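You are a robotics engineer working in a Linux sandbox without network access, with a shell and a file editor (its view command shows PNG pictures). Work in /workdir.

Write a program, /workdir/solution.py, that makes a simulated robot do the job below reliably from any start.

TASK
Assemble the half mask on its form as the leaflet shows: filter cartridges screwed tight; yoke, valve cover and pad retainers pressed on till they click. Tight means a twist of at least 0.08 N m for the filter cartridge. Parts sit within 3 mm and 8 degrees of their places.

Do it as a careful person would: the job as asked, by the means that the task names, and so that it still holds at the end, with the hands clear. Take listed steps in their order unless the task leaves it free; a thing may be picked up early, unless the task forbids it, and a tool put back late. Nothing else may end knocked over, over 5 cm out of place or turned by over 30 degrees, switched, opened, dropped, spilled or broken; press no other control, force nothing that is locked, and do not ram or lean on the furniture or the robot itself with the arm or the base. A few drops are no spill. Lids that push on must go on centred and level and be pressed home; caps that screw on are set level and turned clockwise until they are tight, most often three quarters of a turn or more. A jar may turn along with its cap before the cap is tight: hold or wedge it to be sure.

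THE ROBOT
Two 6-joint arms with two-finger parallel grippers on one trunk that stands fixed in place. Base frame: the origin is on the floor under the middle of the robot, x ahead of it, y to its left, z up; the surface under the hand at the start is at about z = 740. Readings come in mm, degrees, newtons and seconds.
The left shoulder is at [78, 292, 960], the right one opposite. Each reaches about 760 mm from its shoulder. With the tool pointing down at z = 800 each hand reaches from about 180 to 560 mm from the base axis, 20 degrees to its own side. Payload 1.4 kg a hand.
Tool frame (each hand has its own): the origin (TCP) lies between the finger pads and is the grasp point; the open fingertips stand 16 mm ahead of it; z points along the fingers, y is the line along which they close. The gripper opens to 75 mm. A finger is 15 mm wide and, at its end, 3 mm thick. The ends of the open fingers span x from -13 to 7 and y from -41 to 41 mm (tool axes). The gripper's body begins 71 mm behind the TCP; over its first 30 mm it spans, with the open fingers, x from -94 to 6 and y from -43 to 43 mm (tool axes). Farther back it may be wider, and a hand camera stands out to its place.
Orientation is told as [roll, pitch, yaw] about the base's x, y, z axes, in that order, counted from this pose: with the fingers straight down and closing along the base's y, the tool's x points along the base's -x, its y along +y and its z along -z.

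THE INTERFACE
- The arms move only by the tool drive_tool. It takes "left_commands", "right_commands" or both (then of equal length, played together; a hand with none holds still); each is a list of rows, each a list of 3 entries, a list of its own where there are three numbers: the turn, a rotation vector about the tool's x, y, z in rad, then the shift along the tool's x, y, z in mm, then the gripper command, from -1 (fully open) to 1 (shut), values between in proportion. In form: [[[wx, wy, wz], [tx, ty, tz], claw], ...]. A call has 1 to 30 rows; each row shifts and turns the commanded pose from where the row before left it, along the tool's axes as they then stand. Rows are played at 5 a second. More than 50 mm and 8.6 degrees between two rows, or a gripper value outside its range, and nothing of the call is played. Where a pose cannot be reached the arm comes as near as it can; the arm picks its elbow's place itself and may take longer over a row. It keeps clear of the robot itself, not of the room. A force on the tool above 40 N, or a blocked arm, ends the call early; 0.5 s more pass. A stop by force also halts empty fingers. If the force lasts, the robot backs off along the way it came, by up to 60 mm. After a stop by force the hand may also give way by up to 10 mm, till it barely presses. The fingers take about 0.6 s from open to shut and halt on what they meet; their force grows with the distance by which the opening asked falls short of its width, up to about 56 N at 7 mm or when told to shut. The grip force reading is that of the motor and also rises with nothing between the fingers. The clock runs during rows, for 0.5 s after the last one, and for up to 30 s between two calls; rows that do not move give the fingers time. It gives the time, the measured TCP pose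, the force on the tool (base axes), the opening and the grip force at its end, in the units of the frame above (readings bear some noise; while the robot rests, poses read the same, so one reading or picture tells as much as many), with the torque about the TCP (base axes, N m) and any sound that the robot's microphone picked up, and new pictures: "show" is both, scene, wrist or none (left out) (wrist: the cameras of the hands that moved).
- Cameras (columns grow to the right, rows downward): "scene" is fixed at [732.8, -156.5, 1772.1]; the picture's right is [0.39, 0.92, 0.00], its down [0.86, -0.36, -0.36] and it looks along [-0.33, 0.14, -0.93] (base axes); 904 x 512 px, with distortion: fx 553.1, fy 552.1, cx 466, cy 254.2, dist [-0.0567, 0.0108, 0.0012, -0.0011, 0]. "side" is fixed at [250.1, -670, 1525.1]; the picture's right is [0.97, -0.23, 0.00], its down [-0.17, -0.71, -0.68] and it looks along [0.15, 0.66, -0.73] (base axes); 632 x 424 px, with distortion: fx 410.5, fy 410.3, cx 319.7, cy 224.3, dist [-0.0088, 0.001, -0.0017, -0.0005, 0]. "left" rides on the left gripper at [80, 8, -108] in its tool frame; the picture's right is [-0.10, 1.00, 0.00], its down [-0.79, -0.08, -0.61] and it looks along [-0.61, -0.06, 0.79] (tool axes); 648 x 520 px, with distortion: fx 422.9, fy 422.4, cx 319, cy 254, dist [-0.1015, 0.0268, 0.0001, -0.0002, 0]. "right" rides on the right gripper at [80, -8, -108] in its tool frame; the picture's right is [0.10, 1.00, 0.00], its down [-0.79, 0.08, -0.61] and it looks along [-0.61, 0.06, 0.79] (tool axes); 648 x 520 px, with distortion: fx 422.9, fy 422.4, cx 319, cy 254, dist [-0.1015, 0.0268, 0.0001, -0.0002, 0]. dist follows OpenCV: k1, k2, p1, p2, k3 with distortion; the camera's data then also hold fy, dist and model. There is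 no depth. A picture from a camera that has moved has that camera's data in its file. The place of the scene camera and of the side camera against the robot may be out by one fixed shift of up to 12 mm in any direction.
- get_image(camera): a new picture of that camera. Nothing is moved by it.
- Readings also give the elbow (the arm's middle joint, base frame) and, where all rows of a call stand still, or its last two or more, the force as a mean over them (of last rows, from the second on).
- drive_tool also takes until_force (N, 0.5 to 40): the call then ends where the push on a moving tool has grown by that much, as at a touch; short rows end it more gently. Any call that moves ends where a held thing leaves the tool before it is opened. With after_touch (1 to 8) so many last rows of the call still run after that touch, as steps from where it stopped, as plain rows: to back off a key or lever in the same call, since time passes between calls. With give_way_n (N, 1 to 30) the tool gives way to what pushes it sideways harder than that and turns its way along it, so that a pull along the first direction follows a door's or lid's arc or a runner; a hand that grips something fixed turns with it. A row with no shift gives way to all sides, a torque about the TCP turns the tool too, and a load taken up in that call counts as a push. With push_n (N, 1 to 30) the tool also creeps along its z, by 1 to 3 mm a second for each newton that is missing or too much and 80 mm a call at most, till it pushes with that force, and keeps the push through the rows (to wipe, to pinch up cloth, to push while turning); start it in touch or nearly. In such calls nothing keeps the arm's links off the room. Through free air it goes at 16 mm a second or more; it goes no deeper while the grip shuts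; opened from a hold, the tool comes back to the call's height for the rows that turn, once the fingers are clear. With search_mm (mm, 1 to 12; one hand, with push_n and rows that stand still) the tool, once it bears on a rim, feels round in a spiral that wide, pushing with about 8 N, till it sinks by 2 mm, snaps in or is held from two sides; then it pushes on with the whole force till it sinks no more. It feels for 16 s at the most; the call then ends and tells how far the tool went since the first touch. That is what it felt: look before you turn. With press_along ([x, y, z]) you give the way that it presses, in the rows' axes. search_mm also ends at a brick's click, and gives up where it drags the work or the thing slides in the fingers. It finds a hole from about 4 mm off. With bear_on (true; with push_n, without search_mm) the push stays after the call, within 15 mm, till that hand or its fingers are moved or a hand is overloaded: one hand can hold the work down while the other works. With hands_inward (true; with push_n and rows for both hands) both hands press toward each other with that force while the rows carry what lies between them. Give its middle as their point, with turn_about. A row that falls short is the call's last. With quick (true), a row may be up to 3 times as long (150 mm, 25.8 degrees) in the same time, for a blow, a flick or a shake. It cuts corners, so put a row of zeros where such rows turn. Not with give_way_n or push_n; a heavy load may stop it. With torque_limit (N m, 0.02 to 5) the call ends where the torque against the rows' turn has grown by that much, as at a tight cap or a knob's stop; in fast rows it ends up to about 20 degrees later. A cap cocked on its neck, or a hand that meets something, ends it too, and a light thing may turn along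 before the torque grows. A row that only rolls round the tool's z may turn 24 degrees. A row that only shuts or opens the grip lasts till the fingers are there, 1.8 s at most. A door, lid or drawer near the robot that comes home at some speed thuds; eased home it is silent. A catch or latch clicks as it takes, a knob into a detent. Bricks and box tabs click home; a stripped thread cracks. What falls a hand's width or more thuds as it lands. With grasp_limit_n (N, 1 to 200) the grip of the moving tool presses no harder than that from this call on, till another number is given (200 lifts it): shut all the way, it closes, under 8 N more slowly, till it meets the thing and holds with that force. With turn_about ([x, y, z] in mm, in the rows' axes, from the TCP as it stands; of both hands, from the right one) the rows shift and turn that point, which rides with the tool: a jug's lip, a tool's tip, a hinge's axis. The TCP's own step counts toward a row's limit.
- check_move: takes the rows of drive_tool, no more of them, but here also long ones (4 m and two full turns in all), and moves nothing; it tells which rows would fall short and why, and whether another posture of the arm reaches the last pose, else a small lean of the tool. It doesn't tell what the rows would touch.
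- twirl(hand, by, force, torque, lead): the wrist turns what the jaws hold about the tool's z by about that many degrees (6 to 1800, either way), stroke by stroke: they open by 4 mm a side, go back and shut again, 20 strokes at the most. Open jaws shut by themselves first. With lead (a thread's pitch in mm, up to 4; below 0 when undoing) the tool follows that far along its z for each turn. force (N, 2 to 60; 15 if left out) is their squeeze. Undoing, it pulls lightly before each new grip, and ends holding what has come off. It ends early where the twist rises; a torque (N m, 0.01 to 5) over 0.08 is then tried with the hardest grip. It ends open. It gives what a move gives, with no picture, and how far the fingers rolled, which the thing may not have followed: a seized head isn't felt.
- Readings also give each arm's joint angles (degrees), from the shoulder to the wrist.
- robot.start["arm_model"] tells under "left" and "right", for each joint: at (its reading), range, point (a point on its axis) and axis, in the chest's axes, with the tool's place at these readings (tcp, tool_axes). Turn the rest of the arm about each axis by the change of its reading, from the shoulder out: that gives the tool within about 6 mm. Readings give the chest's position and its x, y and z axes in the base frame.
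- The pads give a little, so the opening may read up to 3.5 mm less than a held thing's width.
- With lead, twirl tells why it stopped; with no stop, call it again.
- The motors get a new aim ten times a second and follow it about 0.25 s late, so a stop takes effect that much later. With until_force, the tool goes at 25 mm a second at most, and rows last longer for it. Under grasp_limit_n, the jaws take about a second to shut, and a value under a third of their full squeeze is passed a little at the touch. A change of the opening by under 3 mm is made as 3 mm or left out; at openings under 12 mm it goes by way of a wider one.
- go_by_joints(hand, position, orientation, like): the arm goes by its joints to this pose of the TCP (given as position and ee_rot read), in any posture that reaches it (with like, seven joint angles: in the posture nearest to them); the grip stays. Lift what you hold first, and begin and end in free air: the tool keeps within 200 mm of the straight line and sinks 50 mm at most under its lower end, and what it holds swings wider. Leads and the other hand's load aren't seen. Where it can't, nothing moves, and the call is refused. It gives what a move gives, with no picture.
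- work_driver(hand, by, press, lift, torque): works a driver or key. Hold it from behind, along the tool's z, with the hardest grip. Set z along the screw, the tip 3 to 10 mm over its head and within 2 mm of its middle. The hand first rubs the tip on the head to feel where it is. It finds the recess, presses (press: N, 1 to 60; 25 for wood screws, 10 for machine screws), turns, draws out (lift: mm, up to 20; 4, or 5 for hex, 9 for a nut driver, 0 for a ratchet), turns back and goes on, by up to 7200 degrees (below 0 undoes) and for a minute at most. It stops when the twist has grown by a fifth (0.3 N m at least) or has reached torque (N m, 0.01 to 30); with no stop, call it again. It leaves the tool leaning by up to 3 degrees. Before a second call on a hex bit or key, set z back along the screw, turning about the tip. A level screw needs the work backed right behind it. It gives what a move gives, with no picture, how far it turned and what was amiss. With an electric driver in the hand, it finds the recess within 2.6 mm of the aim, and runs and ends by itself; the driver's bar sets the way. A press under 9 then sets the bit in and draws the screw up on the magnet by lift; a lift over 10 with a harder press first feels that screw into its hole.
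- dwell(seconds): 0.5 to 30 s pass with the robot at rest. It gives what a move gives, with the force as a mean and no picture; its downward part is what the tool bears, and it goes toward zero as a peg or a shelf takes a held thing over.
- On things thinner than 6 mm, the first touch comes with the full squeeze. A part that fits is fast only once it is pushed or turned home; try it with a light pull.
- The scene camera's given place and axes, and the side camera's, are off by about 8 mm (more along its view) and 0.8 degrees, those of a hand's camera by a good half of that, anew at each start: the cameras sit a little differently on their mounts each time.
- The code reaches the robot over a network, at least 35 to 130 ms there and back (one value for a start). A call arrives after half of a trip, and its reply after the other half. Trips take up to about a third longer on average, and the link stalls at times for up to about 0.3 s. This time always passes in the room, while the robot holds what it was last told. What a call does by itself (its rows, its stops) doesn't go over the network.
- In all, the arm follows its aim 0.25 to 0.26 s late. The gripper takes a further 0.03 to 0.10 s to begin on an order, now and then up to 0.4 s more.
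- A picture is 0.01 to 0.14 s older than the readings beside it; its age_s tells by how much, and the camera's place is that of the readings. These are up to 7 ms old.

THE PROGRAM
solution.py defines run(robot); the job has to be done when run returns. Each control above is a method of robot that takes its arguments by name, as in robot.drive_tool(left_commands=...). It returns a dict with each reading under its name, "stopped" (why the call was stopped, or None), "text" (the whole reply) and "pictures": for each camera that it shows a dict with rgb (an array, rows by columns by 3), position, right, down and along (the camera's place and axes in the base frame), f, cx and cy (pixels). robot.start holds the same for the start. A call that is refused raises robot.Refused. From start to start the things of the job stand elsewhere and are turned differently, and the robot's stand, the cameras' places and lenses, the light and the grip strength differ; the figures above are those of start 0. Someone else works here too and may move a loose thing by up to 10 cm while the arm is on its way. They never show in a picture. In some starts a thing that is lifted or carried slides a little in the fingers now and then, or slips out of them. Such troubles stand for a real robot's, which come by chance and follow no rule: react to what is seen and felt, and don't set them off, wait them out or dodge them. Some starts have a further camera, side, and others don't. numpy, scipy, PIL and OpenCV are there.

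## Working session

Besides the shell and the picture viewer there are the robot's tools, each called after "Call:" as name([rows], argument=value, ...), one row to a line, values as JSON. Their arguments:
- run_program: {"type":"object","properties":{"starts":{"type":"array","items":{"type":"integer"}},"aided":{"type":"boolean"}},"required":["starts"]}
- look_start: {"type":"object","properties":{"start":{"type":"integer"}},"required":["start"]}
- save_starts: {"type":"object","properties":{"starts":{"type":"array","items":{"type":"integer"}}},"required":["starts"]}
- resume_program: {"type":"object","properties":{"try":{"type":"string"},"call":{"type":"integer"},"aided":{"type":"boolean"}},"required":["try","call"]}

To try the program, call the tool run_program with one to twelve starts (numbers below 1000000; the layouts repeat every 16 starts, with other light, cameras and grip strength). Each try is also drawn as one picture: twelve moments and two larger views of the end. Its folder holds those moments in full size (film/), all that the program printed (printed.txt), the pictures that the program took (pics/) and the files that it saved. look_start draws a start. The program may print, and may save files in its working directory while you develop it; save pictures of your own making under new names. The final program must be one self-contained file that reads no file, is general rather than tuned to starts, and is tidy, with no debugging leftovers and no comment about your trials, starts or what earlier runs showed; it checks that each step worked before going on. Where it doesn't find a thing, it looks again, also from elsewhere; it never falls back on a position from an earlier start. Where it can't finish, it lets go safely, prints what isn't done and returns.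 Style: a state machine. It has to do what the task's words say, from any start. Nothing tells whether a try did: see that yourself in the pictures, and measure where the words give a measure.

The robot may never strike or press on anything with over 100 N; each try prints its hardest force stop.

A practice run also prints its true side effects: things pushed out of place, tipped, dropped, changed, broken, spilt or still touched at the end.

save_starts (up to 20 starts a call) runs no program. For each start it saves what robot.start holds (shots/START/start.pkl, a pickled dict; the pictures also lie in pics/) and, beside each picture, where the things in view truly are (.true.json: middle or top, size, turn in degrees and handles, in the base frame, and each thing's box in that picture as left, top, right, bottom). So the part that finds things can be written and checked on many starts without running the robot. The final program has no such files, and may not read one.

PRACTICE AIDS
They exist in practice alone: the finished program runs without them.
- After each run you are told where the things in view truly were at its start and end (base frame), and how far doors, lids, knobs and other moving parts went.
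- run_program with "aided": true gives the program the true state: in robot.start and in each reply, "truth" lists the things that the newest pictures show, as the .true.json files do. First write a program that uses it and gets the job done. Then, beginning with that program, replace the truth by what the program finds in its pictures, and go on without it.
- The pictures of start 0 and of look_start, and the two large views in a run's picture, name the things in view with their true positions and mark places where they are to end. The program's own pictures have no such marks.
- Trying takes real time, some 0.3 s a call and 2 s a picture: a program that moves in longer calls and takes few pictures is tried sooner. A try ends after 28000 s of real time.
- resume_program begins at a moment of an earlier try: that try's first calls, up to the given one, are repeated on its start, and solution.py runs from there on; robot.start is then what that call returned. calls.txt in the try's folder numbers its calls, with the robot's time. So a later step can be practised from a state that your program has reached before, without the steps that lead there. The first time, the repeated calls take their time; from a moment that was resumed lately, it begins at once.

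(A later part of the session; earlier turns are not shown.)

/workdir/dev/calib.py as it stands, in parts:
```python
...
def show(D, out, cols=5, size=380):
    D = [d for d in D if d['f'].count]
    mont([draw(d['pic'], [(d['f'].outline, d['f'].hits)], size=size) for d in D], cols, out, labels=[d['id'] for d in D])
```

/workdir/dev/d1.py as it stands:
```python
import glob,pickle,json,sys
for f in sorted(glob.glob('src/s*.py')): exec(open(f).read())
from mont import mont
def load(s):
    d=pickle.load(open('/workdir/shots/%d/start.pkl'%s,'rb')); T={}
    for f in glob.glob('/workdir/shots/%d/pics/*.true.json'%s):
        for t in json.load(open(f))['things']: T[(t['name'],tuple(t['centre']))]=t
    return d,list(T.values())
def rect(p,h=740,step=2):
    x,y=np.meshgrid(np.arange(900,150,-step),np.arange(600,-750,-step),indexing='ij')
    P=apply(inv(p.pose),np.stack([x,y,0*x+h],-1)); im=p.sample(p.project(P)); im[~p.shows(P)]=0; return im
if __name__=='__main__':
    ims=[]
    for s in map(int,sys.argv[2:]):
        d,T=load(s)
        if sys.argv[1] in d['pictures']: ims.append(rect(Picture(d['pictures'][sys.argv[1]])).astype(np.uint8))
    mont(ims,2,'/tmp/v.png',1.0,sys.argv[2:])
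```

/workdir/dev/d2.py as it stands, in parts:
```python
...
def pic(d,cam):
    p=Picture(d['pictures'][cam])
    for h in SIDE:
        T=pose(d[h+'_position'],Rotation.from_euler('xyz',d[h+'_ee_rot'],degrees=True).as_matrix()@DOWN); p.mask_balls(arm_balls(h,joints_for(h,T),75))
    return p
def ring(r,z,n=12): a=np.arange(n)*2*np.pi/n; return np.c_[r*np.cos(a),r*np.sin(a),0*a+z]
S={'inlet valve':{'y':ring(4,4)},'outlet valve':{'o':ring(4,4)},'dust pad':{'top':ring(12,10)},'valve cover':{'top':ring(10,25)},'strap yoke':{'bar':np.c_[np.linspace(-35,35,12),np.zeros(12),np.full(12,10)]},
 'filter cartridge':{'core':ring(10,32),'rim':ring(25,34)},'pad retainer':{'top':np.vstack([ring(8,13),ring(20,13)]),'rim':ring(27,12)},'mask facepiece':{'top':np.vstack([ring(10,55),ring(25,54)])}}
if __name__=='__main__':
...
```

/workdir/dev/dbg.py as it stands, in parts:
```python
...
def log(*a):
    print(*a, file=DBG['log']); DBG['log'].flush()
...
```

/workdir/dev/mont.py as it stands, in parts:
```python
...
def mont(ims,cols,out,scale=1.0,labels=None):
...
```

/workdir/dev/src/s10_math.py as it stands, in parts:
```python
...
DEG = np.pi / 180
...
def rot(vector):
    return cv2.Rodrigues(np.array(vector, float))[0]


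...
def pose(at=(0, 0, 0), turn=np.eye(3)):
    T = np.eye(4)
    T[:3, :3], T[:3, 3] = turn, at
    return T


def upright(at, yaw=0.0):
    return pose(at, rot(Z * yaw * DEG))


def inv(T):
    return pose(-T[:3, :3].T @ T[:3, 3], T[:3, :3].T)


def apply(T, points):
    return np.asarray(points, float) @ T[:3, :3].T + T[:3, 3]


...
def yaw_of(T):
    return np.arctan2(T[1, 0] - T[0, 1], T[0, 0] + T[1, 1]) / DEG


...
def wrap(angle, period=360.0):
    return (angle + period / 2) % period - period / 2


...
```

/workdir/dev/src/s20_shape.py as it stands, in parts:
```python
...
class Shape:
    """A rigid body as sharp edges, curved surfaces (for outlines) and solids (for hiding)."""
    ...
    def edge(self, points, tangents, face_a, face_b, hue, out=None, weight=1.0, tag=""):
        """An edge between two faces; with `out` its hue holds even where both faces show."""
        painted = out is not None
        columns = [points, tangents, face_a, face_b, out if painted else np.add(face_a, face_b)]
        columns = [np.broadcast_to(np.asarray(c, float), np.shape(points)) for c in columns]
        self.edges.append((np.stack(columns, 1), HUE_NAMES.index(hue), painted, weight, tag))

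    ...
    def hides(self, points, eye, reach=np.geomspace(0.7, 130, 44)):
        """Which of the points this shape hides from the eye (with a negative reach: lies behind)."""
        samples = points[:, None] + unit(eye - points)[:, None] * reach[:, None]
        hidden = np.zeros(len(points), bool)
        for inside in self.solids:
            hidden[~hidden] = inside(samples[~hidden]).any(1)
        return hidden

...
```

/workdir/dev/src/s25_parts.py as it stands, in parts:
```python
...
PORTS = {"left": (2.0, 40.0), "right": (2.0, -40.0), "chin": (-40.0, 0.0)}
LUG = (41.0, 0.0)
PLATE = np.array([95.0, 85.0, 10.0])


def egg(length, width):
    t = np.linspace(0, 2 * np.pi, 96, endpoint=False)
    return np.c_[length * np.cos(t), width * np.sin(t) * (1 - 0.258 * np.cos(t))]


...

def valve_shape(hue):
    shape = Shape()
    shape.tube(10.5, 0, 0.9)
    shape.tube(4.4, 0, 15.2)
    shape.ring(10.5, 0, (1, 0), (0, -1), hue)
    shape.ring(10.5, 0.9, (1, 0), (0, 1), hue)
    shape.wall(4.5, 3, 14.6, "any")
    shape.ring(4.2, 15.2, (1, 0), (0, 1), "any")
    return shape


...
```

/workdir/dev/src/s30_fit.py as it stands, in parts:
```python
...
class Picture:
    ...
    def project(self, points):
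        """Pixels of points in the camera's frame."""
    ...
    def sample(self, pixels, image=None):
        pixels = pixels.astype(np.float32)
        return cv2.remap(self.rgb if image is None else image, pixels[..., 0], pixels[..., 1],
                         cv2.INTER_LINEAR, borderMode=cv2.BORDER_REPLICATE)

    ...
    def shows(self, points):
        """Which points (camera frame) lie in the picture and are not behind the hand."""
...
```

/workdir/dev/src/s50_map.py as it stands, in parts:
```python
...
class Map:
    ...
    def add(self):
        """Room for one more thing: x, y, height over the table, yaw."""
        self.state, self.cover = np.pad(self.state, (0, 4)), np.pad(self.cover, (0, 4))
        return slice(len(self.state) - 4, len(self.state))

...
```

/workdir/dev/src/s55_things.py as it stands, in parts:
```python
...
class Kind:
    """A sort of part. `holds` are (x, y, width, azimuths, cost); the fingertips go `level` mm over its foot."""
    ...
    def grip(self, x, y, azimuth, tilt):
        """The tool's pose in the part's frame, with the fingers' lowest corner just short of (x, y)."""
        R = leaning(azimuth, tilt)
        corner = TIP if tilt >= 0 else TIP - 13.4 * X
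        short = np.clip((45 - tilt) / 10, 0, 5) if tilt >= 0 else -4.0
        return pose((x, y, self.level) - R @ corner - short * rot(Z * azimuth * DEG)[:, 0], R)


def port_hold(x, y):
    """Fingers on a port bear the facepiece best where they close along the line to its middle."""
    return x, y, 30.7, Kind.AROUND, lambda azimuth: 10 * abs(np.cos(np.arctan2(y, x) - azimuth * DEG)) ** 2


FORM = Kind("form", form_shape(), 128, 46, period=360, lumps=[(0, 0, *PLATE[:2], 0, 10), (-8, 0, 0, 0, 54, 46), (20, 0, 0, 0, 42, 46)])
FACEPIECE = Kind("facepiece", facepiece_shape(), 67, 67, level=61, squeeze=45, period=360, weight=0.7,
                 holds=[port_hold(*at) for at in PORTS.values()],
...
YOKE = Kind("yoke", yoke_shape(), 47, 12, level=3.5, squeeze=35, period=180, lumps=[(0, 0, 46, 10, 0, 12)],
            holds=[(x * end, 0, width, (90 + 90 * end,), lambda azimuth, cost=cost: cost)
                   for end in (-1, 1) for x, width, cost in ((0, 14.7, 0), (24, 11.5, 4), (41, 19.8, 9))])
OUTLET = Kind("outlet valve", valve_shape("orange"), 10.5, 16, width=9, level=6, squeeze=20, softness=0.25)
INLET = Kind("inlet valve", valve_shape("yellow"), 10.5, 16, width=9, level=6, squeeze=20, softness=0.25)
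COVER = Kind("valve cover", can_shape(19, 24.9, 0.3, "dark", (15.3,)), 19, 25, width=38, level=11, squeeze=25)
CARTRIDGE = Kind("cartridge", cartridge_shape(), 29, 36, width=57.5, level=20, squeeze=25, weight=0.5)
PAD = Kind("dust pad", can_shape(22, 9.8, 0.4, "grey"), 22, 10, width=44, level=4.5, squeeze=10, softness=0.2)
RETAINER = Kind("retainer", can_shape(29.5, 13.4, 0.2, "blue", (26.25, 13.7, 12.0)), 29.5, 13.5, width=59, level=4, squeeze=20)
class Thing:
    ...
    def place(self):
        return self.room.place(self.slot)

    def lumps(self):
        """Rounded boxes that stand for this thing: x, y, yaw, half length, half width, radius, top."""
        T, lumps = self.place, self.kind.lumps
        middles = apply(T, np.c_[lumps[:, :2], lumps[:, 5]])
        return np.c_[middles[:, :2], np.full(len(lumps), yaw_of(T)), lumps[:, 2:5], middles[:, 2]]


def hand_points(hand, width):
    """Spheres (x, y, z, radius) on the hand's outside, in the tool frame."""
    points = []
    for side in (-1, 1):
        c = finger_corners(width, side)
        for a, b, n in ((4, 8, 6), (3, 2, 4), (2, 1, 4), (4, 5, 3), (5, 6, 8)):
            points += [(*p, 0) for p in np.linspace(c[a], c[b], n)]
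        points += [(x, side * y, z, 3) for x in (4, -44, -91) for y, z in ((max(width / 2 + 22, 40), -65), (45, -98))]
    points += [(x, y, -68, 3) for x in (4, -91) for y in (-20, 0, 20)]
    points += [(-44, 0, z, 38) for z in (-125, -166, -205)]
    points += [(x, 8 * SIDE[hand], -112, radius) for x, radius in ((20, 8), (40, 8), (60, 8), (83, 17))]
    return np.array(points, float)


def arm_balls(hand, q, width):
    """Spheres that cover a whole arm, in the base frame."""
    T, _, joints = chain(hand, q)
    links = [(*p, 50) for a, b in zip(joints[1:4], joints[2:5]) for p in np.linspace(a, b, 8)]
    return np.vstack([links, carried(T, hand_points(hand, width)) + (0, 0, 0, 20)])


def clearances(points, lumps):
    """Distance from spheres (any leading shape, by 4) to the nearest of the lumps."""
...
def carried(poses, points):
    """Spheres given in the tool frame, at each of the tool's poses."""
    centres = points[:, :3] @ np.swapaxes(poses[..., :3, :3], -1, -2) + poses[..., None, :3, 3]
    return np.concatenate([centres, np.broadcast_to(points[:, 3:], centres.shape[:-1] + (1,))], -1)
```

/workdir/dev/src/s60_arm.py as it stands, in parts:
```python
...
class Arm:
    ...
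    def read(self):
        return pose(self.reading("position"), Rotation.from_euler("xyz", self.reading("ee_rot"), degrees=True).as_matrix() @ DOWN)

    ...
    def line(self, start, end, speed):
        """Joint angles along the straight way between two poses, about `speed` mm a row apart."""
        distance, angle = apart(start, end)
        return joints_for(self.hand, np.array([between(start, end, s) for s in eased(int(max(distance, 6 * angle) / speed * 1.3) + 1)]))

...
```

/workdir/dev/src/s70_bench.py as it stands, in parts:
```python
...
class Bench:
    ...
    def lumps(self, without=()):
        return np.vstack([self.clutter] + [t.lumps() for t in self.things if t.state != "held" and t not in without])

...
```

View /tmp/v.png

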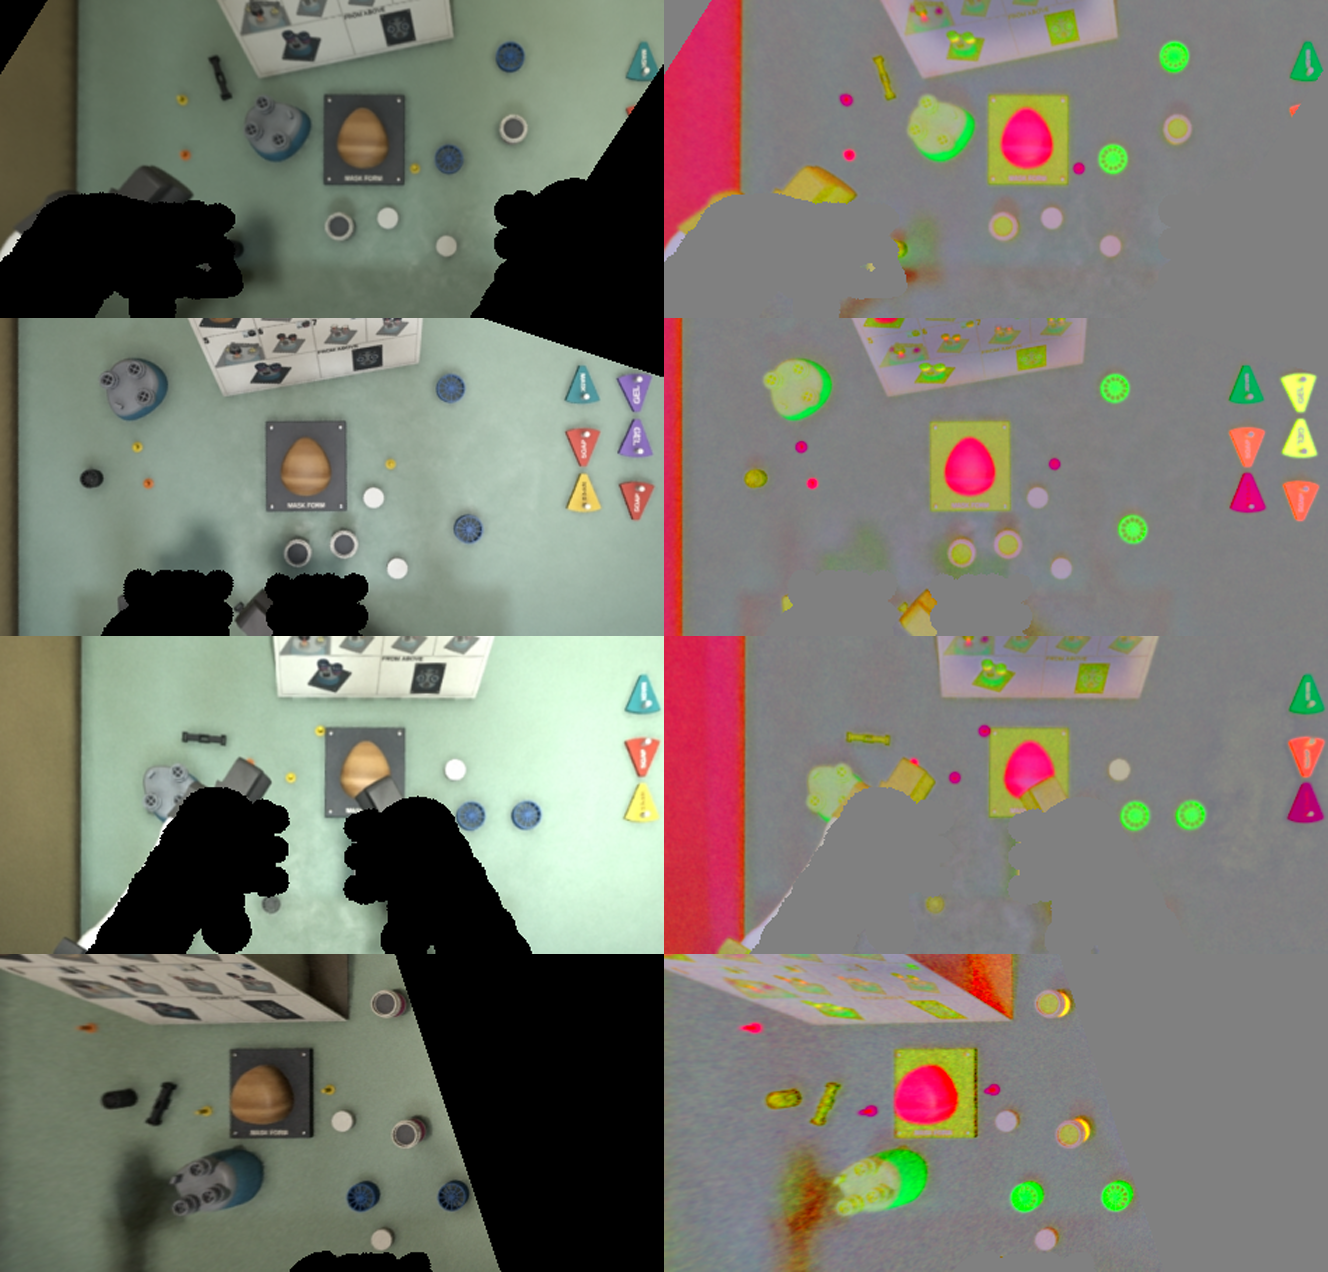

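```bash
cd /workdir/dev; python - <<'E'
s=open('src/s55_things.py').read()
s=s.replace('''    return np.vstack([links, carried(''','''    return np.vstack([links, [(*joints[4], 90)], carried(''')
s=s.replace('''FACEPIECE = Kind(''','''LEAFLET = Kind("leaflet", leaflet_shape(), 220, 260, period=360, lumps=[(12 * k + 80, 0, 80, 212, 0, 21.7 * (k + 1)) for k in range(12)])
FACEPIECE = Kind(''')
open('src/s55_things.py','w').write(s)
s=open('src/s25_parts.py').read()
s=s.replace('''def valve_shape(hue):''','''def leaflet_shape():
    """A card that leans back from its lower edge."""
    shape, face = Shape(), np.cross(UPSLOPE, Y)
    shape.line(-210 * Y, 210 * Y, face, face, "grey", out=-UPSLOPE, step=6)
    for side in (-Y, Y):
        shape.line(210 * side, 210 * side + 200 * UPSLOPE, face, face, "any", out=side, step=6)
    return shape


def valve_shape(hue):''')
s=s.replace('''PLATE = np.array([95.0, 85.0, 10.0])
''','''PLATE = np.array([95.0, 85.0, 10.0])
UPSLOPE = np.array([0.485, 0.0, 0.875])
''')
open('src/s25_parts.py','w').write(s)
E
cat > src/s65_search.py <<'E'


# ---------------------------------------------------------------- finding things by their colours

# Lack of green, warmth and brightness (logarithms, against the table beside it): means, then spreads.
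PAINTS = {
    "table": ((0, 0, -0.1), (0.04, 0.12, 0.45)),
    "white": ((0.095, 0.025, 0.38), (0.045, 0.07, 0.2)),
    "paper": ((0.095, 0.02, 0.15), (0.045, 0.08, 0.45)),
    "pale": ((0.085, 0.035, 0.13), (0.045, 0.07, 0.25)),
    "grey": ((0.115, -0.015, -0.08), (0.045, 0.06, 0.25)),
    "slate": ((0.11, -0.01, -0.55), (0.05, 0.07, 0.28)),
    "black": ((0.1, 0, -1.05), (0.06, 0.08, 0.42)),
    "yellow": ((-0.35, 0.6, -0.27), (0.17, 0.24, 0.4)),
    "orange": ((0.04, 0.62, -0.4), (0.13, 0.24, 0.4)),
    "blue": ((0.11, -0.27, -0.52), (0.07, 0.16, 0.35)),
    "wood": ((0.04, 0.36, -0.05), (0.08, 0.13, 0.35)),
}


def circle(radius, z, count=16, at=(0, 0)):
    angle = np.arange(count) * 2 * np.pi / count
    return np.c_[at[0] + radius * np.cos(angle), at[1] + radius * np.sin(angle), np.full(count, z)]


def frame(length, width, z):
    corners = np.array([(length, width, z), (-length, width, z), (-length, -width, z), (length, -width, z)], float)
    return np.vstack([np.linspace(a, b, 7, endpoint=False) for a, b in zip(corners, np.roll(corners, -1, 0))])


def strips(rises, offsets):
    return np.array([UPSLOPE * max(s, 0) + X * min(s, 0) + Y * y for s in rises for y in offsets])


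def oval(length, width, z):
    return np.c_[egg(length, width)[::4], np.full(24, z)]


# For each kind: patches of points with their paint. The first marks its middle, the last lies round it.
PATCHES = {
    FORM: [("wood", np.vstack([circle(20, 40), oval(52, 42, 20)])), ("slate", np.vstack([frame(88, 78, 10), oval(78, 68, 10)])),
           ("table", frame(104, 94, 0))],
    LEAFLET: [("paper", strips((8, 30, 60, 90), np.linspace(-200, 200, 9))),
              ("table", np.vstack([strips((-8, -20, -32), np.linspace(-200, 200, 7)), strips((0, 12), (-245, -222, 222, 245))]))],
    FACEPIECE: [("grey", np.vstack([circle(8, 55), oval(30, 24, 54), oval(52, 44, 47)])), ("table", oval(76, 66, 0))],
    YOKE: [("black", np.linspace((-44, 0, 9), (44, 0, 9), 16)), ("table", frame(54, 16, 3))],
    OUTLET: [("orange", np.vstack([circle(2, 6, 4), circle(6, 2, 8)])), ("table", circle(17, 0))],
    INLET: [("yellow", np.vstack([circle(2, 6, 4), circle(6, 2, 8)])), ("table", circle(17, 0))],
    COVER: [("black", np.vstack([circle(6, 24, 6), circle(15, 22)])), ("table", circle(26, 0))],
    CARTRIDGE: [("slate", np.vstack([circle(6, 32, 6), circle(15, 32)])), ("pale", circle(25.5, 33)), ("table", circle(36, 12))],
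    PAD: [("white", np.vstack([circle(7, 10, 6), circle(18, 10)])), ("table", circle(29, 0))],
    RETAINER: [("blue", np.vstack([circle(8, 13, 8), circle(25, 12)])), ("table", circle(37, 0))],
}


class Survey:
    """A picture of the table, with its colours told against the table's own."""

    STEP = 3.0
    GRID = np.stack(np.meshgrid(np.arange(180, 880, STEP), np.arange(-760, 660, STEP), indexing="ij"), -1)

    def __init__(self, picture, table):
        self.picture, self.table, self.back = picture, table, inv(picture.pose)
        red, green, blue = np.moveaxis(np.log(picture.rgb + 4), -1, 0)
        tone = np.dstack([(red + blue) / 2 - green, (red - blue) / 2, (red + green + blue) / 3])
        samples, shown = self.level(tone, 0)
        samples = samples[shown]
        usual = np.percentile(samples, (30, 50, 50), 0).diagonal() if len(samples) else np.zeros(3)
        for width in (0.05, 0.03, 0.02):
            weights = np.exp(-0.5 * (((samples - usual) / (width, 2 * width, 20 * width)) ** 2).sum(-1))
            usual = (weights @ samples + usual) / (weights.sum() + 1)
        size, local = int(55 * picture.focal[0] / (picture.pose[2, 3] - table)), usual
        for width in (0.035, 0.025):
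            bare = np.exp(-0.5 * (((tone - local) / (width, 2 * width, 16 * width)) ** 2).sum(-1)) * (picture.blocked == 0)
            sums = cv2.blur(cv2.blur(np.dstack([bare[..., None] * tone, bare]), (2 * size + 1,) * 2), (size + 1,) * 2)
            local = (sums[..., :3] + 0.02 * usual) / (sums[..., 3:] + 0.02)
        self.paints = {name: np.exp(-0.5 * (((tone - local - mean) / width) ** 2).sum(-1)).astype(np.float32)
                       for name, (mean, width) in PAINTS.items()}

    def level(self, image, height):
        """An image laid on the grid at a height over the table, and which of its cells show."""
        seen = apply(self.back, np.dstack([self.GRID, np.full(self.GRID.shape[:2], self.table + height)]))
        return self.picture.sample(self.picture.project(seen), image), self.picture.shows(seen)

    def seeds(self, kind):
        """Places where there is a patch of a kind's main paint, of about its size."""
        paint, points = PATCHES[kind][0]
        image, shown = self.level(self.paints[paint], points[:, 2].mean())
        size = np.sqrt(points[:, :2].var(0).prod() ** 0.5 + 30) / self.STEP
        inner, outer = (cv2.GaussianBlur(image * shown, (0, 0), k * size) for k in (1, 2.2))
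        response = inner - outer
        peaks = (response == ndimage.maximum_filter(response, 7)) & (response > 0.04)
        return self.GRID[peaks][np.argsort(-response[peaks])[:10]]

    def match(self, kind, at):
        """The best pose of a kind near a place, and its score from 0 to 1."""
        eye = self.picture.pose[:3, 3] - (*at, self.table)
        grid = np.stack(np.meshgrid(*[np.linspace(-1, 1, 7)] * 2), -1).reshape(-1, 2)
        reach, yaws, best = 0.25 * kind.radius * (1 + 2 * (kind is LEAFLET)) + 3, np.arange(0, max(kind.period, 1), 12.0), None
        for narrowing in (1, 3, 9):
            places, options = np.c_[at + grid * reach / narrowing, np.full(len(grid), self.table)], []
            for yaw in yaws:
                R, score = rot(Z * yaw * DEG), 1.0
                for paint, points in PATCHES[kind]:
                    if paint == "table":
                        points = points[~kind.shape.hides(points + (0, 0, 0.5), eye @ R)]
                    seen = apply(self.back, places[:, None] + points @ R.T)
                    shown = self.picture.shows(seen)
                    values = self.picture.sample(self.picture.project(seen), self.paints[paint])
                    score = score * (values * shown).sum(1) / np.maximum(shown.sum(1), 0.85 * len(points))
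                options.append((score.max() ** (2 / len(PATCHES[kind])), yaw, places[score.argmax()]))
            best = max(options, key=lambda option: option[0])
            if best[0] < 0.1:
                break
            at, yaws = best[2][:2], best[1] + np.unique(np.arange(-2, 3) * 4 / narrowing * bool(kind.period))
        return best[0], upright(best[2], best[1])

    def find(self, kinds):
        """(score, kind, pose) of the things that show, the surest first."""
        matches = sorted([(*self.match(kind, at), kind) for kind in kinds for at in self.seeds(kind)], key=lambda match: -match[0])
        found = []
        for score, T, kind in matches:
            if score > 0.2 and not any(overlap(kind, T, *other[1:]) for other in found):
                found.append((score, kind, T))
        return found


def overlap(kind, T, other, place):
    """Whether two sightings cannot both be true."""
    def covers(kind, T, point):
        return clearances(np.array([(*point[:2], -1e3, 0)]), kind.lumps_at(T))[0] < 3
    return covers(kind, T, place[:3, 3]) or covers(other, place, T[:3, 3])
E
python - <<'E'
s=open('src/s55_things.py').read()
old=s[s.index("    def lumps(self):"):s.index("def hand_points")]
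s=s.replace(old,"\n").replace('''        return self.room.place(self.slot)

\n''','''        return self.room.place(self.slot)

\n''')
s=s.replace('''short * rot(Z * azimuth * DEG)[:, 0], R)
''','''short * rot(Z * azimuth * DEG)[:, 0], R)

    def lumps_at(self, T):
        """Rounded boxes that stand for this part at a pose: x, y, yaw, half length, half width, radius, top."""
        middles = apply(T, np.c_[self.lumps[:, :2], self.lumps[:, 5]])
        return np.c_[middles[:, :2], np.full(len(middles), yaw_of(T)), self.lumps[:, 2:5], middles[:, 2]]
''')
open('src/s55_things.py','w').write(s)
s=open('src/s70_bench.py').read()
s=s.replace("t.lumps() for t","t.kind.lumps_at(t.place) for t")
open('src/s70_bench.py','w').write(s)
E
cat > d3.py <<'E'
import sys,time; exec(open('d2.py').read().split("def ring")[0])
NAMES = {'mask facepiece': FACEPIECE, 'strap yoke': YOKE, 'outlet valve': OUTLET, 'inlet valve': INLET, 'valve cover': COVER, 'filter cartridge': CARTRIDGE, 'dust pad': PAD, 'pad retainer': RETAINER}
cam=sys.argv[1]; good=collections.defaultdict(list); ims=[]
for s in map(int,sys.argv[2:]) if sys.argv[2:] else range(36):
    d,T=load(s); p=pic(d,cam); t0=time.time(); sv=Survey(p,740); F=sv.find(PATCHES); dt=time.time()-t0
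    T=[t for t in T if t['name'] in NAMES]; used=set(); msg=[]
    for sc,k,P in F:
        if k in (FORM,LEAFLET): msg.append('%s %.2f %d,%d/%d'%(k.name,sc,*P[:2,3],wrap(yaw_of(P)))); continue
        c=[i for i,t in enumerate(T) if NAMES[t['name']] is k and np.linalg.norm(P[:2,3]-t['centre'][:2])<(45 if cam=='scene' else 70)]
        if c:
            used.add(c[0]); good[k.name].append(sc)
            if k.period: e=wrap(yaw_of(P)-T[c[0]]['yaw']-90*(k is FACEPIECE),k.period); good[k.name+' yaw'].append(abs(e))
        else: msg.append('FALSE %s %.2f %d,%d'%(k.name,sc,*P[:2,3]))
    for i,t in enumerate(T):
        if i not in used and p.shows(apply(inv(p.pose),t['centre']+circle(NAMES[t['name']].radius+15,0))).all(): msg.append('MISS %s %s'%(t['name'],t['centre'][:2]))
    print(s,'%.1fs'%dt,' | '.join(msg))
    im=(p.rgb*(1-.5*p.blocked[...,None])).astype(np.uint8)
    for sc,k,P in F:
        for n,(paint,pts) in enumerate(PATCHES[k]):
            for q in p.project(apply(inv(p.pose)@P,pts)): cv2.circle(im,tuple(np.rint(q).astype(int)),0,(255,0,0) if paint=='table' else (0,255,255),-1)
    ims.append(im)
for k,v in good.items(): print(k,len(v),np.percentile(v,[0,10,50,90,100]))
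if sys.argv[2:]: mont(ims,2,'/tmp/v.png',1,sys.argv[2:])
E
python d3.py scene
```

```text
0 3.2s leaflet 0.81 706,99/2 | form 0.70 565,-15/1 | leaflet 0.53 833,433/-45 | FALSE inlet valve 0.28 487,-624 | FALSE inlet valve 0.24 544,-597 | FALSE inlet valve 0.22 487,-574
1 2.7s form 0.73 542,-107/-1 | leaflet 0.67 697,-130/0 | FALSE inlet valve 0.40 512,-689 | FALSE dust pad 0.35 832,87 | FALSE inlet valve 0.32 455,-714 | FALSE inlet valve 0.27 456,-666
2 2.1s leaflet 0.74 692,-82/-1 | leaflet 0.59 879,177/-73 | FALSE inlet valve 0.27 519,-722 | FALSE yoke 0.26 638,-111 | FALSE inlet valve 0.23 459,-746 | FALSE valve cover 0.21 604,-197
3 2.1s form 0.82 558,-120/0 | leaflet 0.78 735,-102/10 | FALSE yoke 0.30 456,277 | FALSE dust pad 0.27 816,160 | FALSE dust pad 0.26 749,125 | FALSE valve cover 0.23 483,320
4 2.0s form 0.79 542,-17/0 | leaflet 0.71 711,65/5 | FALSE inlet valve 0.34 510,-612 | FALSE dust pad 0.29 819,317 | FALSE inlet valve 0.28 450,-638 | FALSE dust pad 0.26 757,287 | FALSE dust pad 0.23 880,358 | FALSE inlet valve 0.22 451,-588 | FALSE yoke 0.22 431,144
5 2.3s form 0.78 543,164/1 | leaflet 0.72 727,176/5 | leaflet 0.63 860,471/-58 | FALSE dust pad 0.24 835,-643
6 2.8s form 0.74 552,-124/-1 | leaflet 0.72 736,-211/-8 | leaflet 0.65 827,-508/50 | FALSE inlet valve 0.37 521,-718 | FALSE inlet valve 0.32 462,-694 | FALSE inlet valve 0.20 473,-742
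7 2.6s leaflet 0.68 697,-124/4 | FALSE valve cover 0.32 656,195 | FALSE valve cover 0.31 691,164 | FALSE valve cover 0.31 375,-290 | FALSE inlet valve 0.23 448,-744 | FALSE inlet valve 0.20 495,-755
8 2.6s form 0.72 540,3/0 | leaflet 0.55 734,-81/10 | FALSE dust pad 0.38 715,167 | FALSE dust pad 0.36 781,203 | FALSE dust pad 0.26 877,246 | FALSE yoke 0.25 840,207 | FALSE inlet valve 0.24 457,-614 | FALSE inlet valve 0.22 516,-586
9 2.2s form 0.76 535,-131/0 | leaflet 0.70 727,-154/1 | leaflet 0.60 814,-426/52 | FALSE inlet valve 0.38 445,-713 | FALSE inlet valve 0.37 508,-735
10 2.5s leaflet 0.69 747,-156/6 | leaflet 0.40 192,-84/178 | FALSE inlet valve 0.38 540,-677 | FALSE inlet valve 0.37 481,-702 | form 0.34 568,-78/0 | FALSE yoke 0.34 164,-445 | FALSE yoke 0.34 182,376 | FALSE inlet valve 0.33 478,-653 | FALSE valve cover 0.29 223,-452 | FALSE yoke 0.27 301,-420 | FALSE dust pad 0.25 350,-386 | FALSE inlet valve 0.20 506,-695
11 2.6s leaflet 0.73 779,-228/-1 | FALSE valve cover 0.40 493,144 | FALSE inlet valve 0.35 550,-758 | leaflet 0.33 430,417/-134 | FALSE yoke 0.30 173,-319 | FALSE inlet valve 0.26 492,-734 | FALSE valve cover 0.23 185,152
12 2.4s form 0.81 536,-8/0 | leaflet 0.79 676,67/1 | leaflet 0.68 841,-181/74 | FALSE inlet valve 0.40 505,-594 | FALSE valve cover 0.39 381,-524 | FALSE inlet valve 0.28 462,-576 | FALSE inlet valve 0.21 470,-613
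13 2.8s form 0.69 561,-77/-2 | leaflet 0.62 752,-130/-2 | FALSE inlet valve 0.44 521,-668 | FALSE inlet valve 0.41 460,-696 | FALSE inlet valve 0.37 462,-643 | FALSE dust pad 0.31 806,-361
14 2.6s form 0.79 572,103/0 | leaflet 0.75 721,154/0 | leaflet 0.65 879,405/-74 | FALSE yoke 0.53 474,-414 | leaflet 0.44 810,-741/-5 | FALSE yoke 0.38 184,-340 | FALSE yoke 0.36 184,-278 | FALSE valve cover 0.35 172,-427 | FALSE outlet valve 0.25 756,-738
15 2.6s leaflet 0.79 712,-1/-1 | form 0.73 549,-22/0 | FALSE valve cover 0.40 395,197 | FALSE dust pad 0.28 863,-223 | FALSE dust pad 0.27 815,221 | FALSE yoke 0.24 875,218 | FALSE inlet valve 0.21 519,-608
16 2.9s form 0.73 579,-17/-1 | leaflet 0.67 724,92/1 | FALSE dust pad 0.34 812,323 | FALSE inlet valve 0.28 549,-601 | FALSE inlet valve 0.22 492,-578
17 2.7s leaflet 0.66 726,-142/-1 | leaflet 0.66 885,-408/72 | form 0.64 566,-119/0 | FALSE yoke 0.46 568,112 | leaflet 0.21 260,451/-127 | FALSE inlet valve 0.21 532,-713
18 2.3s form 0.82 568,-122/0 | leaflet 0.79 715,-76/-1 | FALSE yoke 0.46 674,137 | leaflet 0.30 198,-42/-180 | FALSE dust pad 0.29 875,148 | FALSE valve cover 0.28 344,-471 | FALSE dust pad 0.27 869,-295 | FALSE yoke 0.23 175,307
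19 2.2s form 0.80 552,-109/1 | leaflet 0.80 724,-88/12 | leaflet 0.61 868,203/-62 | FALSE inlet valve 0.39 530,-699 | FALSE inlet valve 0.22 501,-687 | FALSE facepiece 0.21 749,-260 | FALSE inlet valve 0.21 496,-717
20 2.1s leaflet 0.77 723,47/6 | form 0.70 553,-38/-1 | FALSE inlet valve 0.35 531,-631 | FALSE inlet valve 0.34 472,-661 | FALSE dust pad 0.33 887,-161 | FALSE inlet valve 0.28 472,-610
21 2.2s form 0.79 532,165/1 | leaflet 0.77 714,172/5 | leaflet 0.68 843,446/-66 | leaflet 0.43 782,-650/-2 | FALSE outlet valve 0.26 727,-676 | leaflet 0.24 266,-679/80 | FALSE facepiece 0.21 711,12
22 2.2s form 0.83 537,-119/-1 | leaflet 0.77 719,-204/-9 | FALSE inlet valve 0.37 500,-705 | FALSE dust pad 0.28 810,0 | FALSE dust pad 0.27 878,15
23 2.3s form 0.73 534,-175/0 | leaflet 0.68 699,-116/4 | FALSE yoke 0.33 358,-268 | FALSE dust pad 0.32 846,-341 | FALSE dust pad 0.30 833,139 | FALSE dust pad 0.23 767,103 | MISS filter cartridge [388.0, -266.0]
24 3.0s leaflet 0.80 734,-49/9 | form 0.72 552,-13/0 | FALSE inlet valve 0.32 521,-600 | MISS strap yoke [228.0, 97.0]
25 2.8s leaflet 0.74 739,-148/1 | form 0.74 552,-126/0 | FALSE dust pad 0.27 868,91
26 2.2s leaflet 0.77 717,-127/6 | form 0.71 537,-50/0 | leaflet 0.66 849,140/-69 | FALSE valve cover 0.35 615,290 | FALSE dust pad 0.30 891,-324
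27 2.3s form 0.71 534,-176/0 | leaflet 0.71 730,-240/-1 | FALSE dust pad 0.31 831,-25 | FALSE dust pad 0.26 877,-469 | FALSE dust pad 0.24 866,-16
28 2.5s form 0.82 557,-20/0 | leaflet 0.80 700,61/1 | leaflet 0.65 797,310/-54 | FALSE inlet valve 0.42 527,-612 | FALSE yoke 0.37 576,-543 | FALSE dust pad 0.24 751,286 | FALSE inlet valve 0.23 498,-625
29 2.6s form 0.78 548,-71/0 | leaflet 0.74 748,-114/-4 | FALSE inlet valve 0.34 513,-665 | FALSE dust pad 0.29 888,101 | FALSE dust pad 0.25 866,-349
30 2.5s leaflet 0.81 694,128/0 | form 0.72 543,74/0 | FALSE inlet valve 0.46 456,-493 | leaflet 0.25 163,4/-178 | FALSE facepiece 0.22 873,-90
31 1.9s form 0.78 552,-23/0 | leaflet 0.74 709,-7/-1 | FALSE inlet valve 0.46 522,-608 | FALSE inlet valve 0.30 489,-593 | FALSE dust pad 0.29 871,211 | FALSE dust pad 0.25 868,-233 | FALSE inlet valve 0.23 496,-622 | FALSE facepiece 0.20 696,146
32 2.0s form 0.73 532,-16/0 | leaflet 0.69 673,93/2 | FALSE dust pad 0.32 749,322 | FALSE inlet valve 0.30 509,-595 | FALSE dust pad 0.26 807,-118 | FALSE inlet valve 0.26 450,-575 | FALSE inlet valve 0.20 468,-617
33 1.8s form 0.72 555,-133/-1 | leaflet 0.67 715,-156/-1 | FALSE yoke 0.55 558,226 | FALSE dust pad 0.34 862,61 | FALSE dust pad 0.26 849,-377 | FALSE yoke 0.21 285,82 | FALSE facepiece 0.20 700,-328
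34 2.0s leaflet 0.74 703,-100/-1 | form 0.73 556,-145/-1 | FALSE dust pad 0.37 853,-382 | FALSE inlet valve 0.29 526,-737 | FALSE inlet valve 0.28 470,-712 | FALSE dust pad 0.26 803,-362 | FALSE valve cover 0.25 179,-38
35 2.2s form 0.76 558,-135/1 | leaflet 0.70 731,-117/13 | leaflet 0.47 843,185/-57
dust pad 69 [0.35 0.7  0.94 0.96 0.97]
facepiece 34 [0.23 0.46 0.78 0.85 0.88]
facepiece yaw 34 [  0.33   0.43   4.5  104.87 141.67]
retainer 70 [0.31 0.54 0.73 0.81 0.84]
valve cover 26 [0.32 0.5  0.67 0.78 0.82]
outlet valve 33 [0.27 0.56 0.75 0.84 0.85]
inlet valve 62 [0.26 0.57 0.73 0.81 0.87]
yoke 32 [0.27 0.46 0.57 0.73 0.79]
yoke yaw 32 [ 0.33  0.67  1.67  5.3  74.67]
cartridge 58 [0.22 0.69 0.82 0.87 0.91]
```

```bash
cd /workdir/dev; python - <<'E'
s=open('src/s65_search.py').read()
s=s.replace('''oval(52, 44, 47)])), ("table", oval(76, 66, 0))],''','''oval(52, 44, 47)])),
                ("slate", np.vstack([circle(5.5, 63, 8, at) for at in PORTS.values()])), ("table", oval(76, 66, 0))],''')
old=s[s.index("    def match(self"):s.index("    def find(self")]
new='''    def scores(self, kind, places, yaw):
        """How well a kind, turned by a yaw, matches at each of the places: from 0 to 1."""
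        R, patches, score = rot(Z * yaw * DEG), PATCHES[kind], 1.0
        for paint, points in patches:
            if paint == "table":
                points = points[~kind.shape.hides(points + (0, 0, 0.5), (self.picture.pose[:3, 3] - places.mean(0)) @ R)]
            seen = apply(self.back, places[:, None] + points @ R.T)
            shown, pixels = self.picture.shows(seen), self.picture.project(seen)
            shares = shown / np.maximum(shown.sum(1, keepdims=True), 0.85 * len(points))
            score = score * (self.picture.sample(pixels, self.paints[paint]) * shares).sum(1)
        spill = (self.picture.sample(pixels, self.paints[patches[0][0]]) * shares).sum(1)
        return score ** (2 / len(patches)) * (1 - spill) ** 3

    def match(self, kind, at):
        """The best score of a kind near a place, and its pose. The leaflet faces the robot."""
        grid = np.stack(np.meshgrid(*[np.linspace(-1, 1, 7)] * 2), -1).reshape(-1, 2)
        reach, yaws = (170, np.arange(-24, 25, 12)) if kind is LEAFLET else (0.25 * kind.radius + 3, np.arange(0, max(kind.period, 1), 12))
        for narrowing in (1, 3, 9):
            places = np.c_[at + grid * reach / narrowing, np.full(len(grid), self.table)]
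            scores = np.array([self.scores(kind, places, yaw) for yaw in yaws])
            turn, place = np.unravel_index(scores.argmax(), scores.shape)
            at, yaw = places[place, :2], yaws[turn]
            yaws = yaw + np.unique(np.arange(-2, 3) * 4 / narrowing * bool(kind.period))
            if scores.max() < 0.05:
                break
        return scores.max(), upright((*at, self.table), yaw)

'''
s=s.replace(old,new)
open('src/s65_search.py','w').write(s)
s=open('d3.py').read()
s=s.replace("if k in (FORM,LEAFLET): msg","if k in (FORM,LEAFLET) and sc>.5: good[k.name].append(sc); continue\n        if k in (FORM,LEAFLET): msg")
s=s.replace("good[k.name+' yaw'].append(abs(e))","good[k.name+' yaw'].append(abs(e)); msg+=['YAW %s %d'%(k.name,e)]*bool(abs(e)>12)")
s=s.replace("print(s,'%.1fs'%dt,' | '.join(msg))","msg and print(s,'%.1fs'%dt,' | '.join(msg))")
open('d3.py','w').write(s)
E
python d3.py scene; python d3.py side
```

```text
1 2.3s FALSE inlet valve 0.21 454,-715 | FALSE inlet valve 0.21 513,-690
3 2.3s FALSE yoke 0.23 451,271
7 2.3s leaflet 0.46 697,-121/4 | FALSE valve cover 0.29 692,164 | FALSE valve cover 0.27 657,192 | FALSE yoke 0.27 360,-288
8 2.6s leaflet 0.41 734,-81/12 | FALSE yoke 0.25 221,141 | FALSE valve cover 0.22 262,101 | FALSE yoke 0.22 840,201
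10 2.5s form 0.33 568,-78/0 | FALSE inlet valve 0.22 478,-702 | FALSE yoke 0.21 183,-477
11 2.6s FALSE valve cover 0.40 493,144 | leaflet 0.26 804,17/-13 | FALSE facepiece 0.21 159,-381
12 1.9s FALSE valve cover 0.35 376,-521 | leaflet 0.25 718,-186/14
13 2.3s leaflet 0.48 758,-120/-5 | FALSE inlet valve 0.23 522,-668 | FALSE inlet valve 0.21 460,-696
14 1.9s FALSE yoke 0.46 478,-414 | leaflet 0.25 828,-590/-9
15 2.3s FALSE valve cover 0.36 396,198 | FALSE yoke 0.21 875,215
16 2.7s leaflet 0.29 737,318/-10
17 2.1s leaflet 0.50 723,-148/0 | FALSE yoke 0.41 568,112 | YAW facepiece 177 | leaflet 0.22 748,160/-9
18 2.6s FALSE valve cover 0.36 645,117 | YAW facepiece 99 | leaflet 0.27 741,178/-13 | FALSE valve cover 0.25 345,-471
19 2.6s FALSE inlet valve 0.21 530,-701
20 2.8s FALSE inlet valve 0.21 531,-631 | FALSE dust pad 0.21 888,-161 | FALSE inlet valve 0.21 470,-662
21 2.5s leaflet 0.25 794,-530/-9
22 2.7s FALSE inlet valve 0.36 500,-702
23 2.8s leaflet 0.48 699,-112/2 | FALSE yoke 0.23 366,-276 | MISS filter cartridge [388.0, -266.0]
24 2.6s MISS strap yoke [228.0, 97.0]
26 1.9s FALSE valve cover 0.32 615,289 | FALSE valve cover 0.21 589,308
27 2.3s leaflet 0.25 750,12/-13
28 2.1s FALSE yoke 0.36 572,-553 | FALSE inlet valve 0.32 528,-613 | FALSE valve cover 0.29 624,390 | leaflet 0.21 734,-248/13
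30 1.8s FALSE inlet valve 0.26 463,-495
31 2.3s FALSE valve cover 0.28 343,207
33 2.7s FALSE yoke 0.47 559,225 | FALSE yoke 0.21 285,82
34 2.9s FALSE valve cover 0.24 180,-38
dust pad 69 [0.34 0.68 0.9  0.94 0.94]
retainer 70 [0.27 0.48 0.65 0.73 0.75]
outlet valve 33 [0.25 0.53 0.7  0.78 0.8 ]
valve cover 26 [0.31 0.41 0.61 0.72 0.77]
inlet valve 62 [0.26 0.56 0.72 0.8  0.86]
facepiece 32 [0.33 0.43 0.6  0.66 0.67]
facepiece yaw 32 [  0.     0.33   1.     2.33 177.  ]
form 32 [0.6  0.66 0.69 0.77 0.78]
yoke 31 [0.26 0.35 0.5  0.69 0.75]
yoke yaw 31 [0.33 0.67 1.67 5.   7.33]
cartridge 58 [0.21 0.58 0.74 0.8  0.84]
leaflet 31 [0.5  0.52 0.57 0.6  0.61]
0 1.6s MISS filter cartridge [318.0, -79.0]
1 1.9s YAW facepiece -83 | leaflet 0.32 730,84/-9 | MISS inlet valve [643.0, -25.0]
2 1.8s FALSE yoke 0.38 364,285 | FALSE valve cover 0.32 397,-39 | leaflet 0.31 782,212/-34 | YAW facepiece 115 | FALSE inlet valve 0.23 459,-692 | FALSE inlet valve 0.22 519,-713
3 2.1s leaflet 0.47 761,212/-30 | MISS strap yoke [683.0, 183.0]
4 2.0s FALSE valve cover 0.30 555,-121 | MISS inlet valve [364.0, 174.0] | MISS outlet valve [526.0, 342.0] | MISS dust pad [352.0, 17.0] | MISS strap yoke [757.0, 355.0]
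5 2.0s FALSE valve cover 0.34 563,302 | FALSE inlet valve 0.23 454,-384
7 2.2s YAW facepiece -18 | leaflet 0.44 726,209/-16 | FALSE valve cover 0.30 677,218 | FALSE yoke 0.21 357,-246 | MISS filter cartridge [388.0, -266.0]
8 2.6s leaflet 0.41 789,287/-34 | FALSE valve cover 0.21 575,-81
9 2.3s YAW facepiece -38
10 2.1s form 0.44 555,-73/4 | FALSE inlet valve 0.39 527,-665 | FALSE yoke 0.27 342,151
11 2.4s FALSE valve cover 0.34 490,79 | leaflet 0.31 827,58/-34 | FALSE valve cover 0.29 447,63 | FALSE inlet valve 0.20 469,-730
12 2.1s FALSE yoke 0.32 565,-334 | FALSE valve cover 0.29 616,403 | MISS inlet valve [426.0, -7.0]
14 1.9s YAW facepiece -17 | leaflet 0.42 736,404/-18 | FALSE valve cover 0.32 560,267
15 1.8s leaflet 0.41 797,302/-32 | form 0.32 564,-17/0 | YAW facepiece 167 | FALSE inlet valve 0.26 471,-636 | leaflet 0.21 688,-322/18 | FALSE yoke 0.21 363,-279 | MISS inlet valve [470.0, 241.0] | MISS outlet valve [496.0, 116.0] | MISS valve cover [678.0, 16.0] | MISS strap yoke [370.0, 209.0] | MISS filter cartridge [744.0, -292.0]
16 1.7s FALSE yoke 0.25 577,499
18 2.5s FALSE valve cover 0.22 411,-28
19 1.9s FALSE valve cover 0.37 457,181 | FALSE valve cover 0.25 390,179 | YAW facepiece 120
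20 2.2s YAW facepiece -100 | YAW yoke -13
21 2.1s leaflet 0.49 803,532/-32 | FALSE valve cover 0.30 565,309 | FALSE valve cover 0.25 517,307 | MISS outlet valve [266.0, 282.0]
22 1.9s FALSE dust pad 0.39 719,-409 | FALSE valve cover 0.37 717,-338 | FALSE dust pad 0.29 734,-267 | YAW yoke -16 | YAW facepiece 151
23 1.9s leaflet 0.50 709,-104/4 | FALSE inlet valve 0.21 451,-726 | FALSE inlet valve 0.20 511,-749 | MISS filter cartridge [388.0, -266.0]
24 2.8s YAW facepiece 98 | leaflet 0.49 739,-74/10 | leaflet 0.44 778,309/-28 | FALSE valve cover 0.30 216,83 | FALSE valve cover 0.30 255,117
25 2.2s leaflet 0.50 810,204/-30
26 2.2s form 0.49 543,-76/0 | leaflet 0.34 797,299/-22 | FALSE valve cover 0.32 628,243 | FALSE valve cover 0.22 567,-165
27 2.3s YAW facepiece -13 | leaflet 0.27 831,31/-34 | MISS pad retainer [400.0, -281.0]
28 2.8s leaflet 0.41 721,307/-29 | FALSE valve cover 0.30 624,378 | MISS inlet valve [426.0, -7.0]
30 2.5s FALSE valve cover 0.38 545,281 | FALSE valve cover 0.26 499,298
31 2.3s leaflet 0.41 753,301/-20 | FALSE valve cover 0.32 403,200 | FALSE valve cover 0.25 351,199 | FALSE facepiece 0.23 158,-540
32 2.0s FALSE valve cover 0.43 580,-453 | FALSE valve cover 0.29 405,231
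34 2.0s FALSE valve cover 0.34 400,-15 | FALSE inlet valve 0.20 527,-699
35 1.9s leaflet 0.42 699,-61/8 | leaflet 0.22 730,207/-22
dust pad 69 [0.4  0.66 0.79 0.89 0.92]
form 31 [0.51 0.53 0.62 0.69 0.72]
retainer 67 [0.23 0.45 0.53 0.64 0.7 ]
facepiece 31 [0.21 0.28 0.59 0.66 0.69]
facepiece yaw 31 [  0.33   0.67   6.67 115.67 167.  ]
leaflet 32 [0.51 0.55 0.59 0.62 0.63]
cartridge 63 [0.21 0.29 0.6  0.72 0.76]
outlet valve 27 [0.21 0.3  0.37 0.51 0.76]
inlet valve 55 [0.22 0.31 0.42 0.54 0.69]
valve cover 23 [0.34 0.45 0.55 0.67 0.72]
yoke 24 [0.22 0.33 0.53 0.67 0.69]
yoke yaw 24 [ 0.    0.1   1.67  4.97 16.  ]
```

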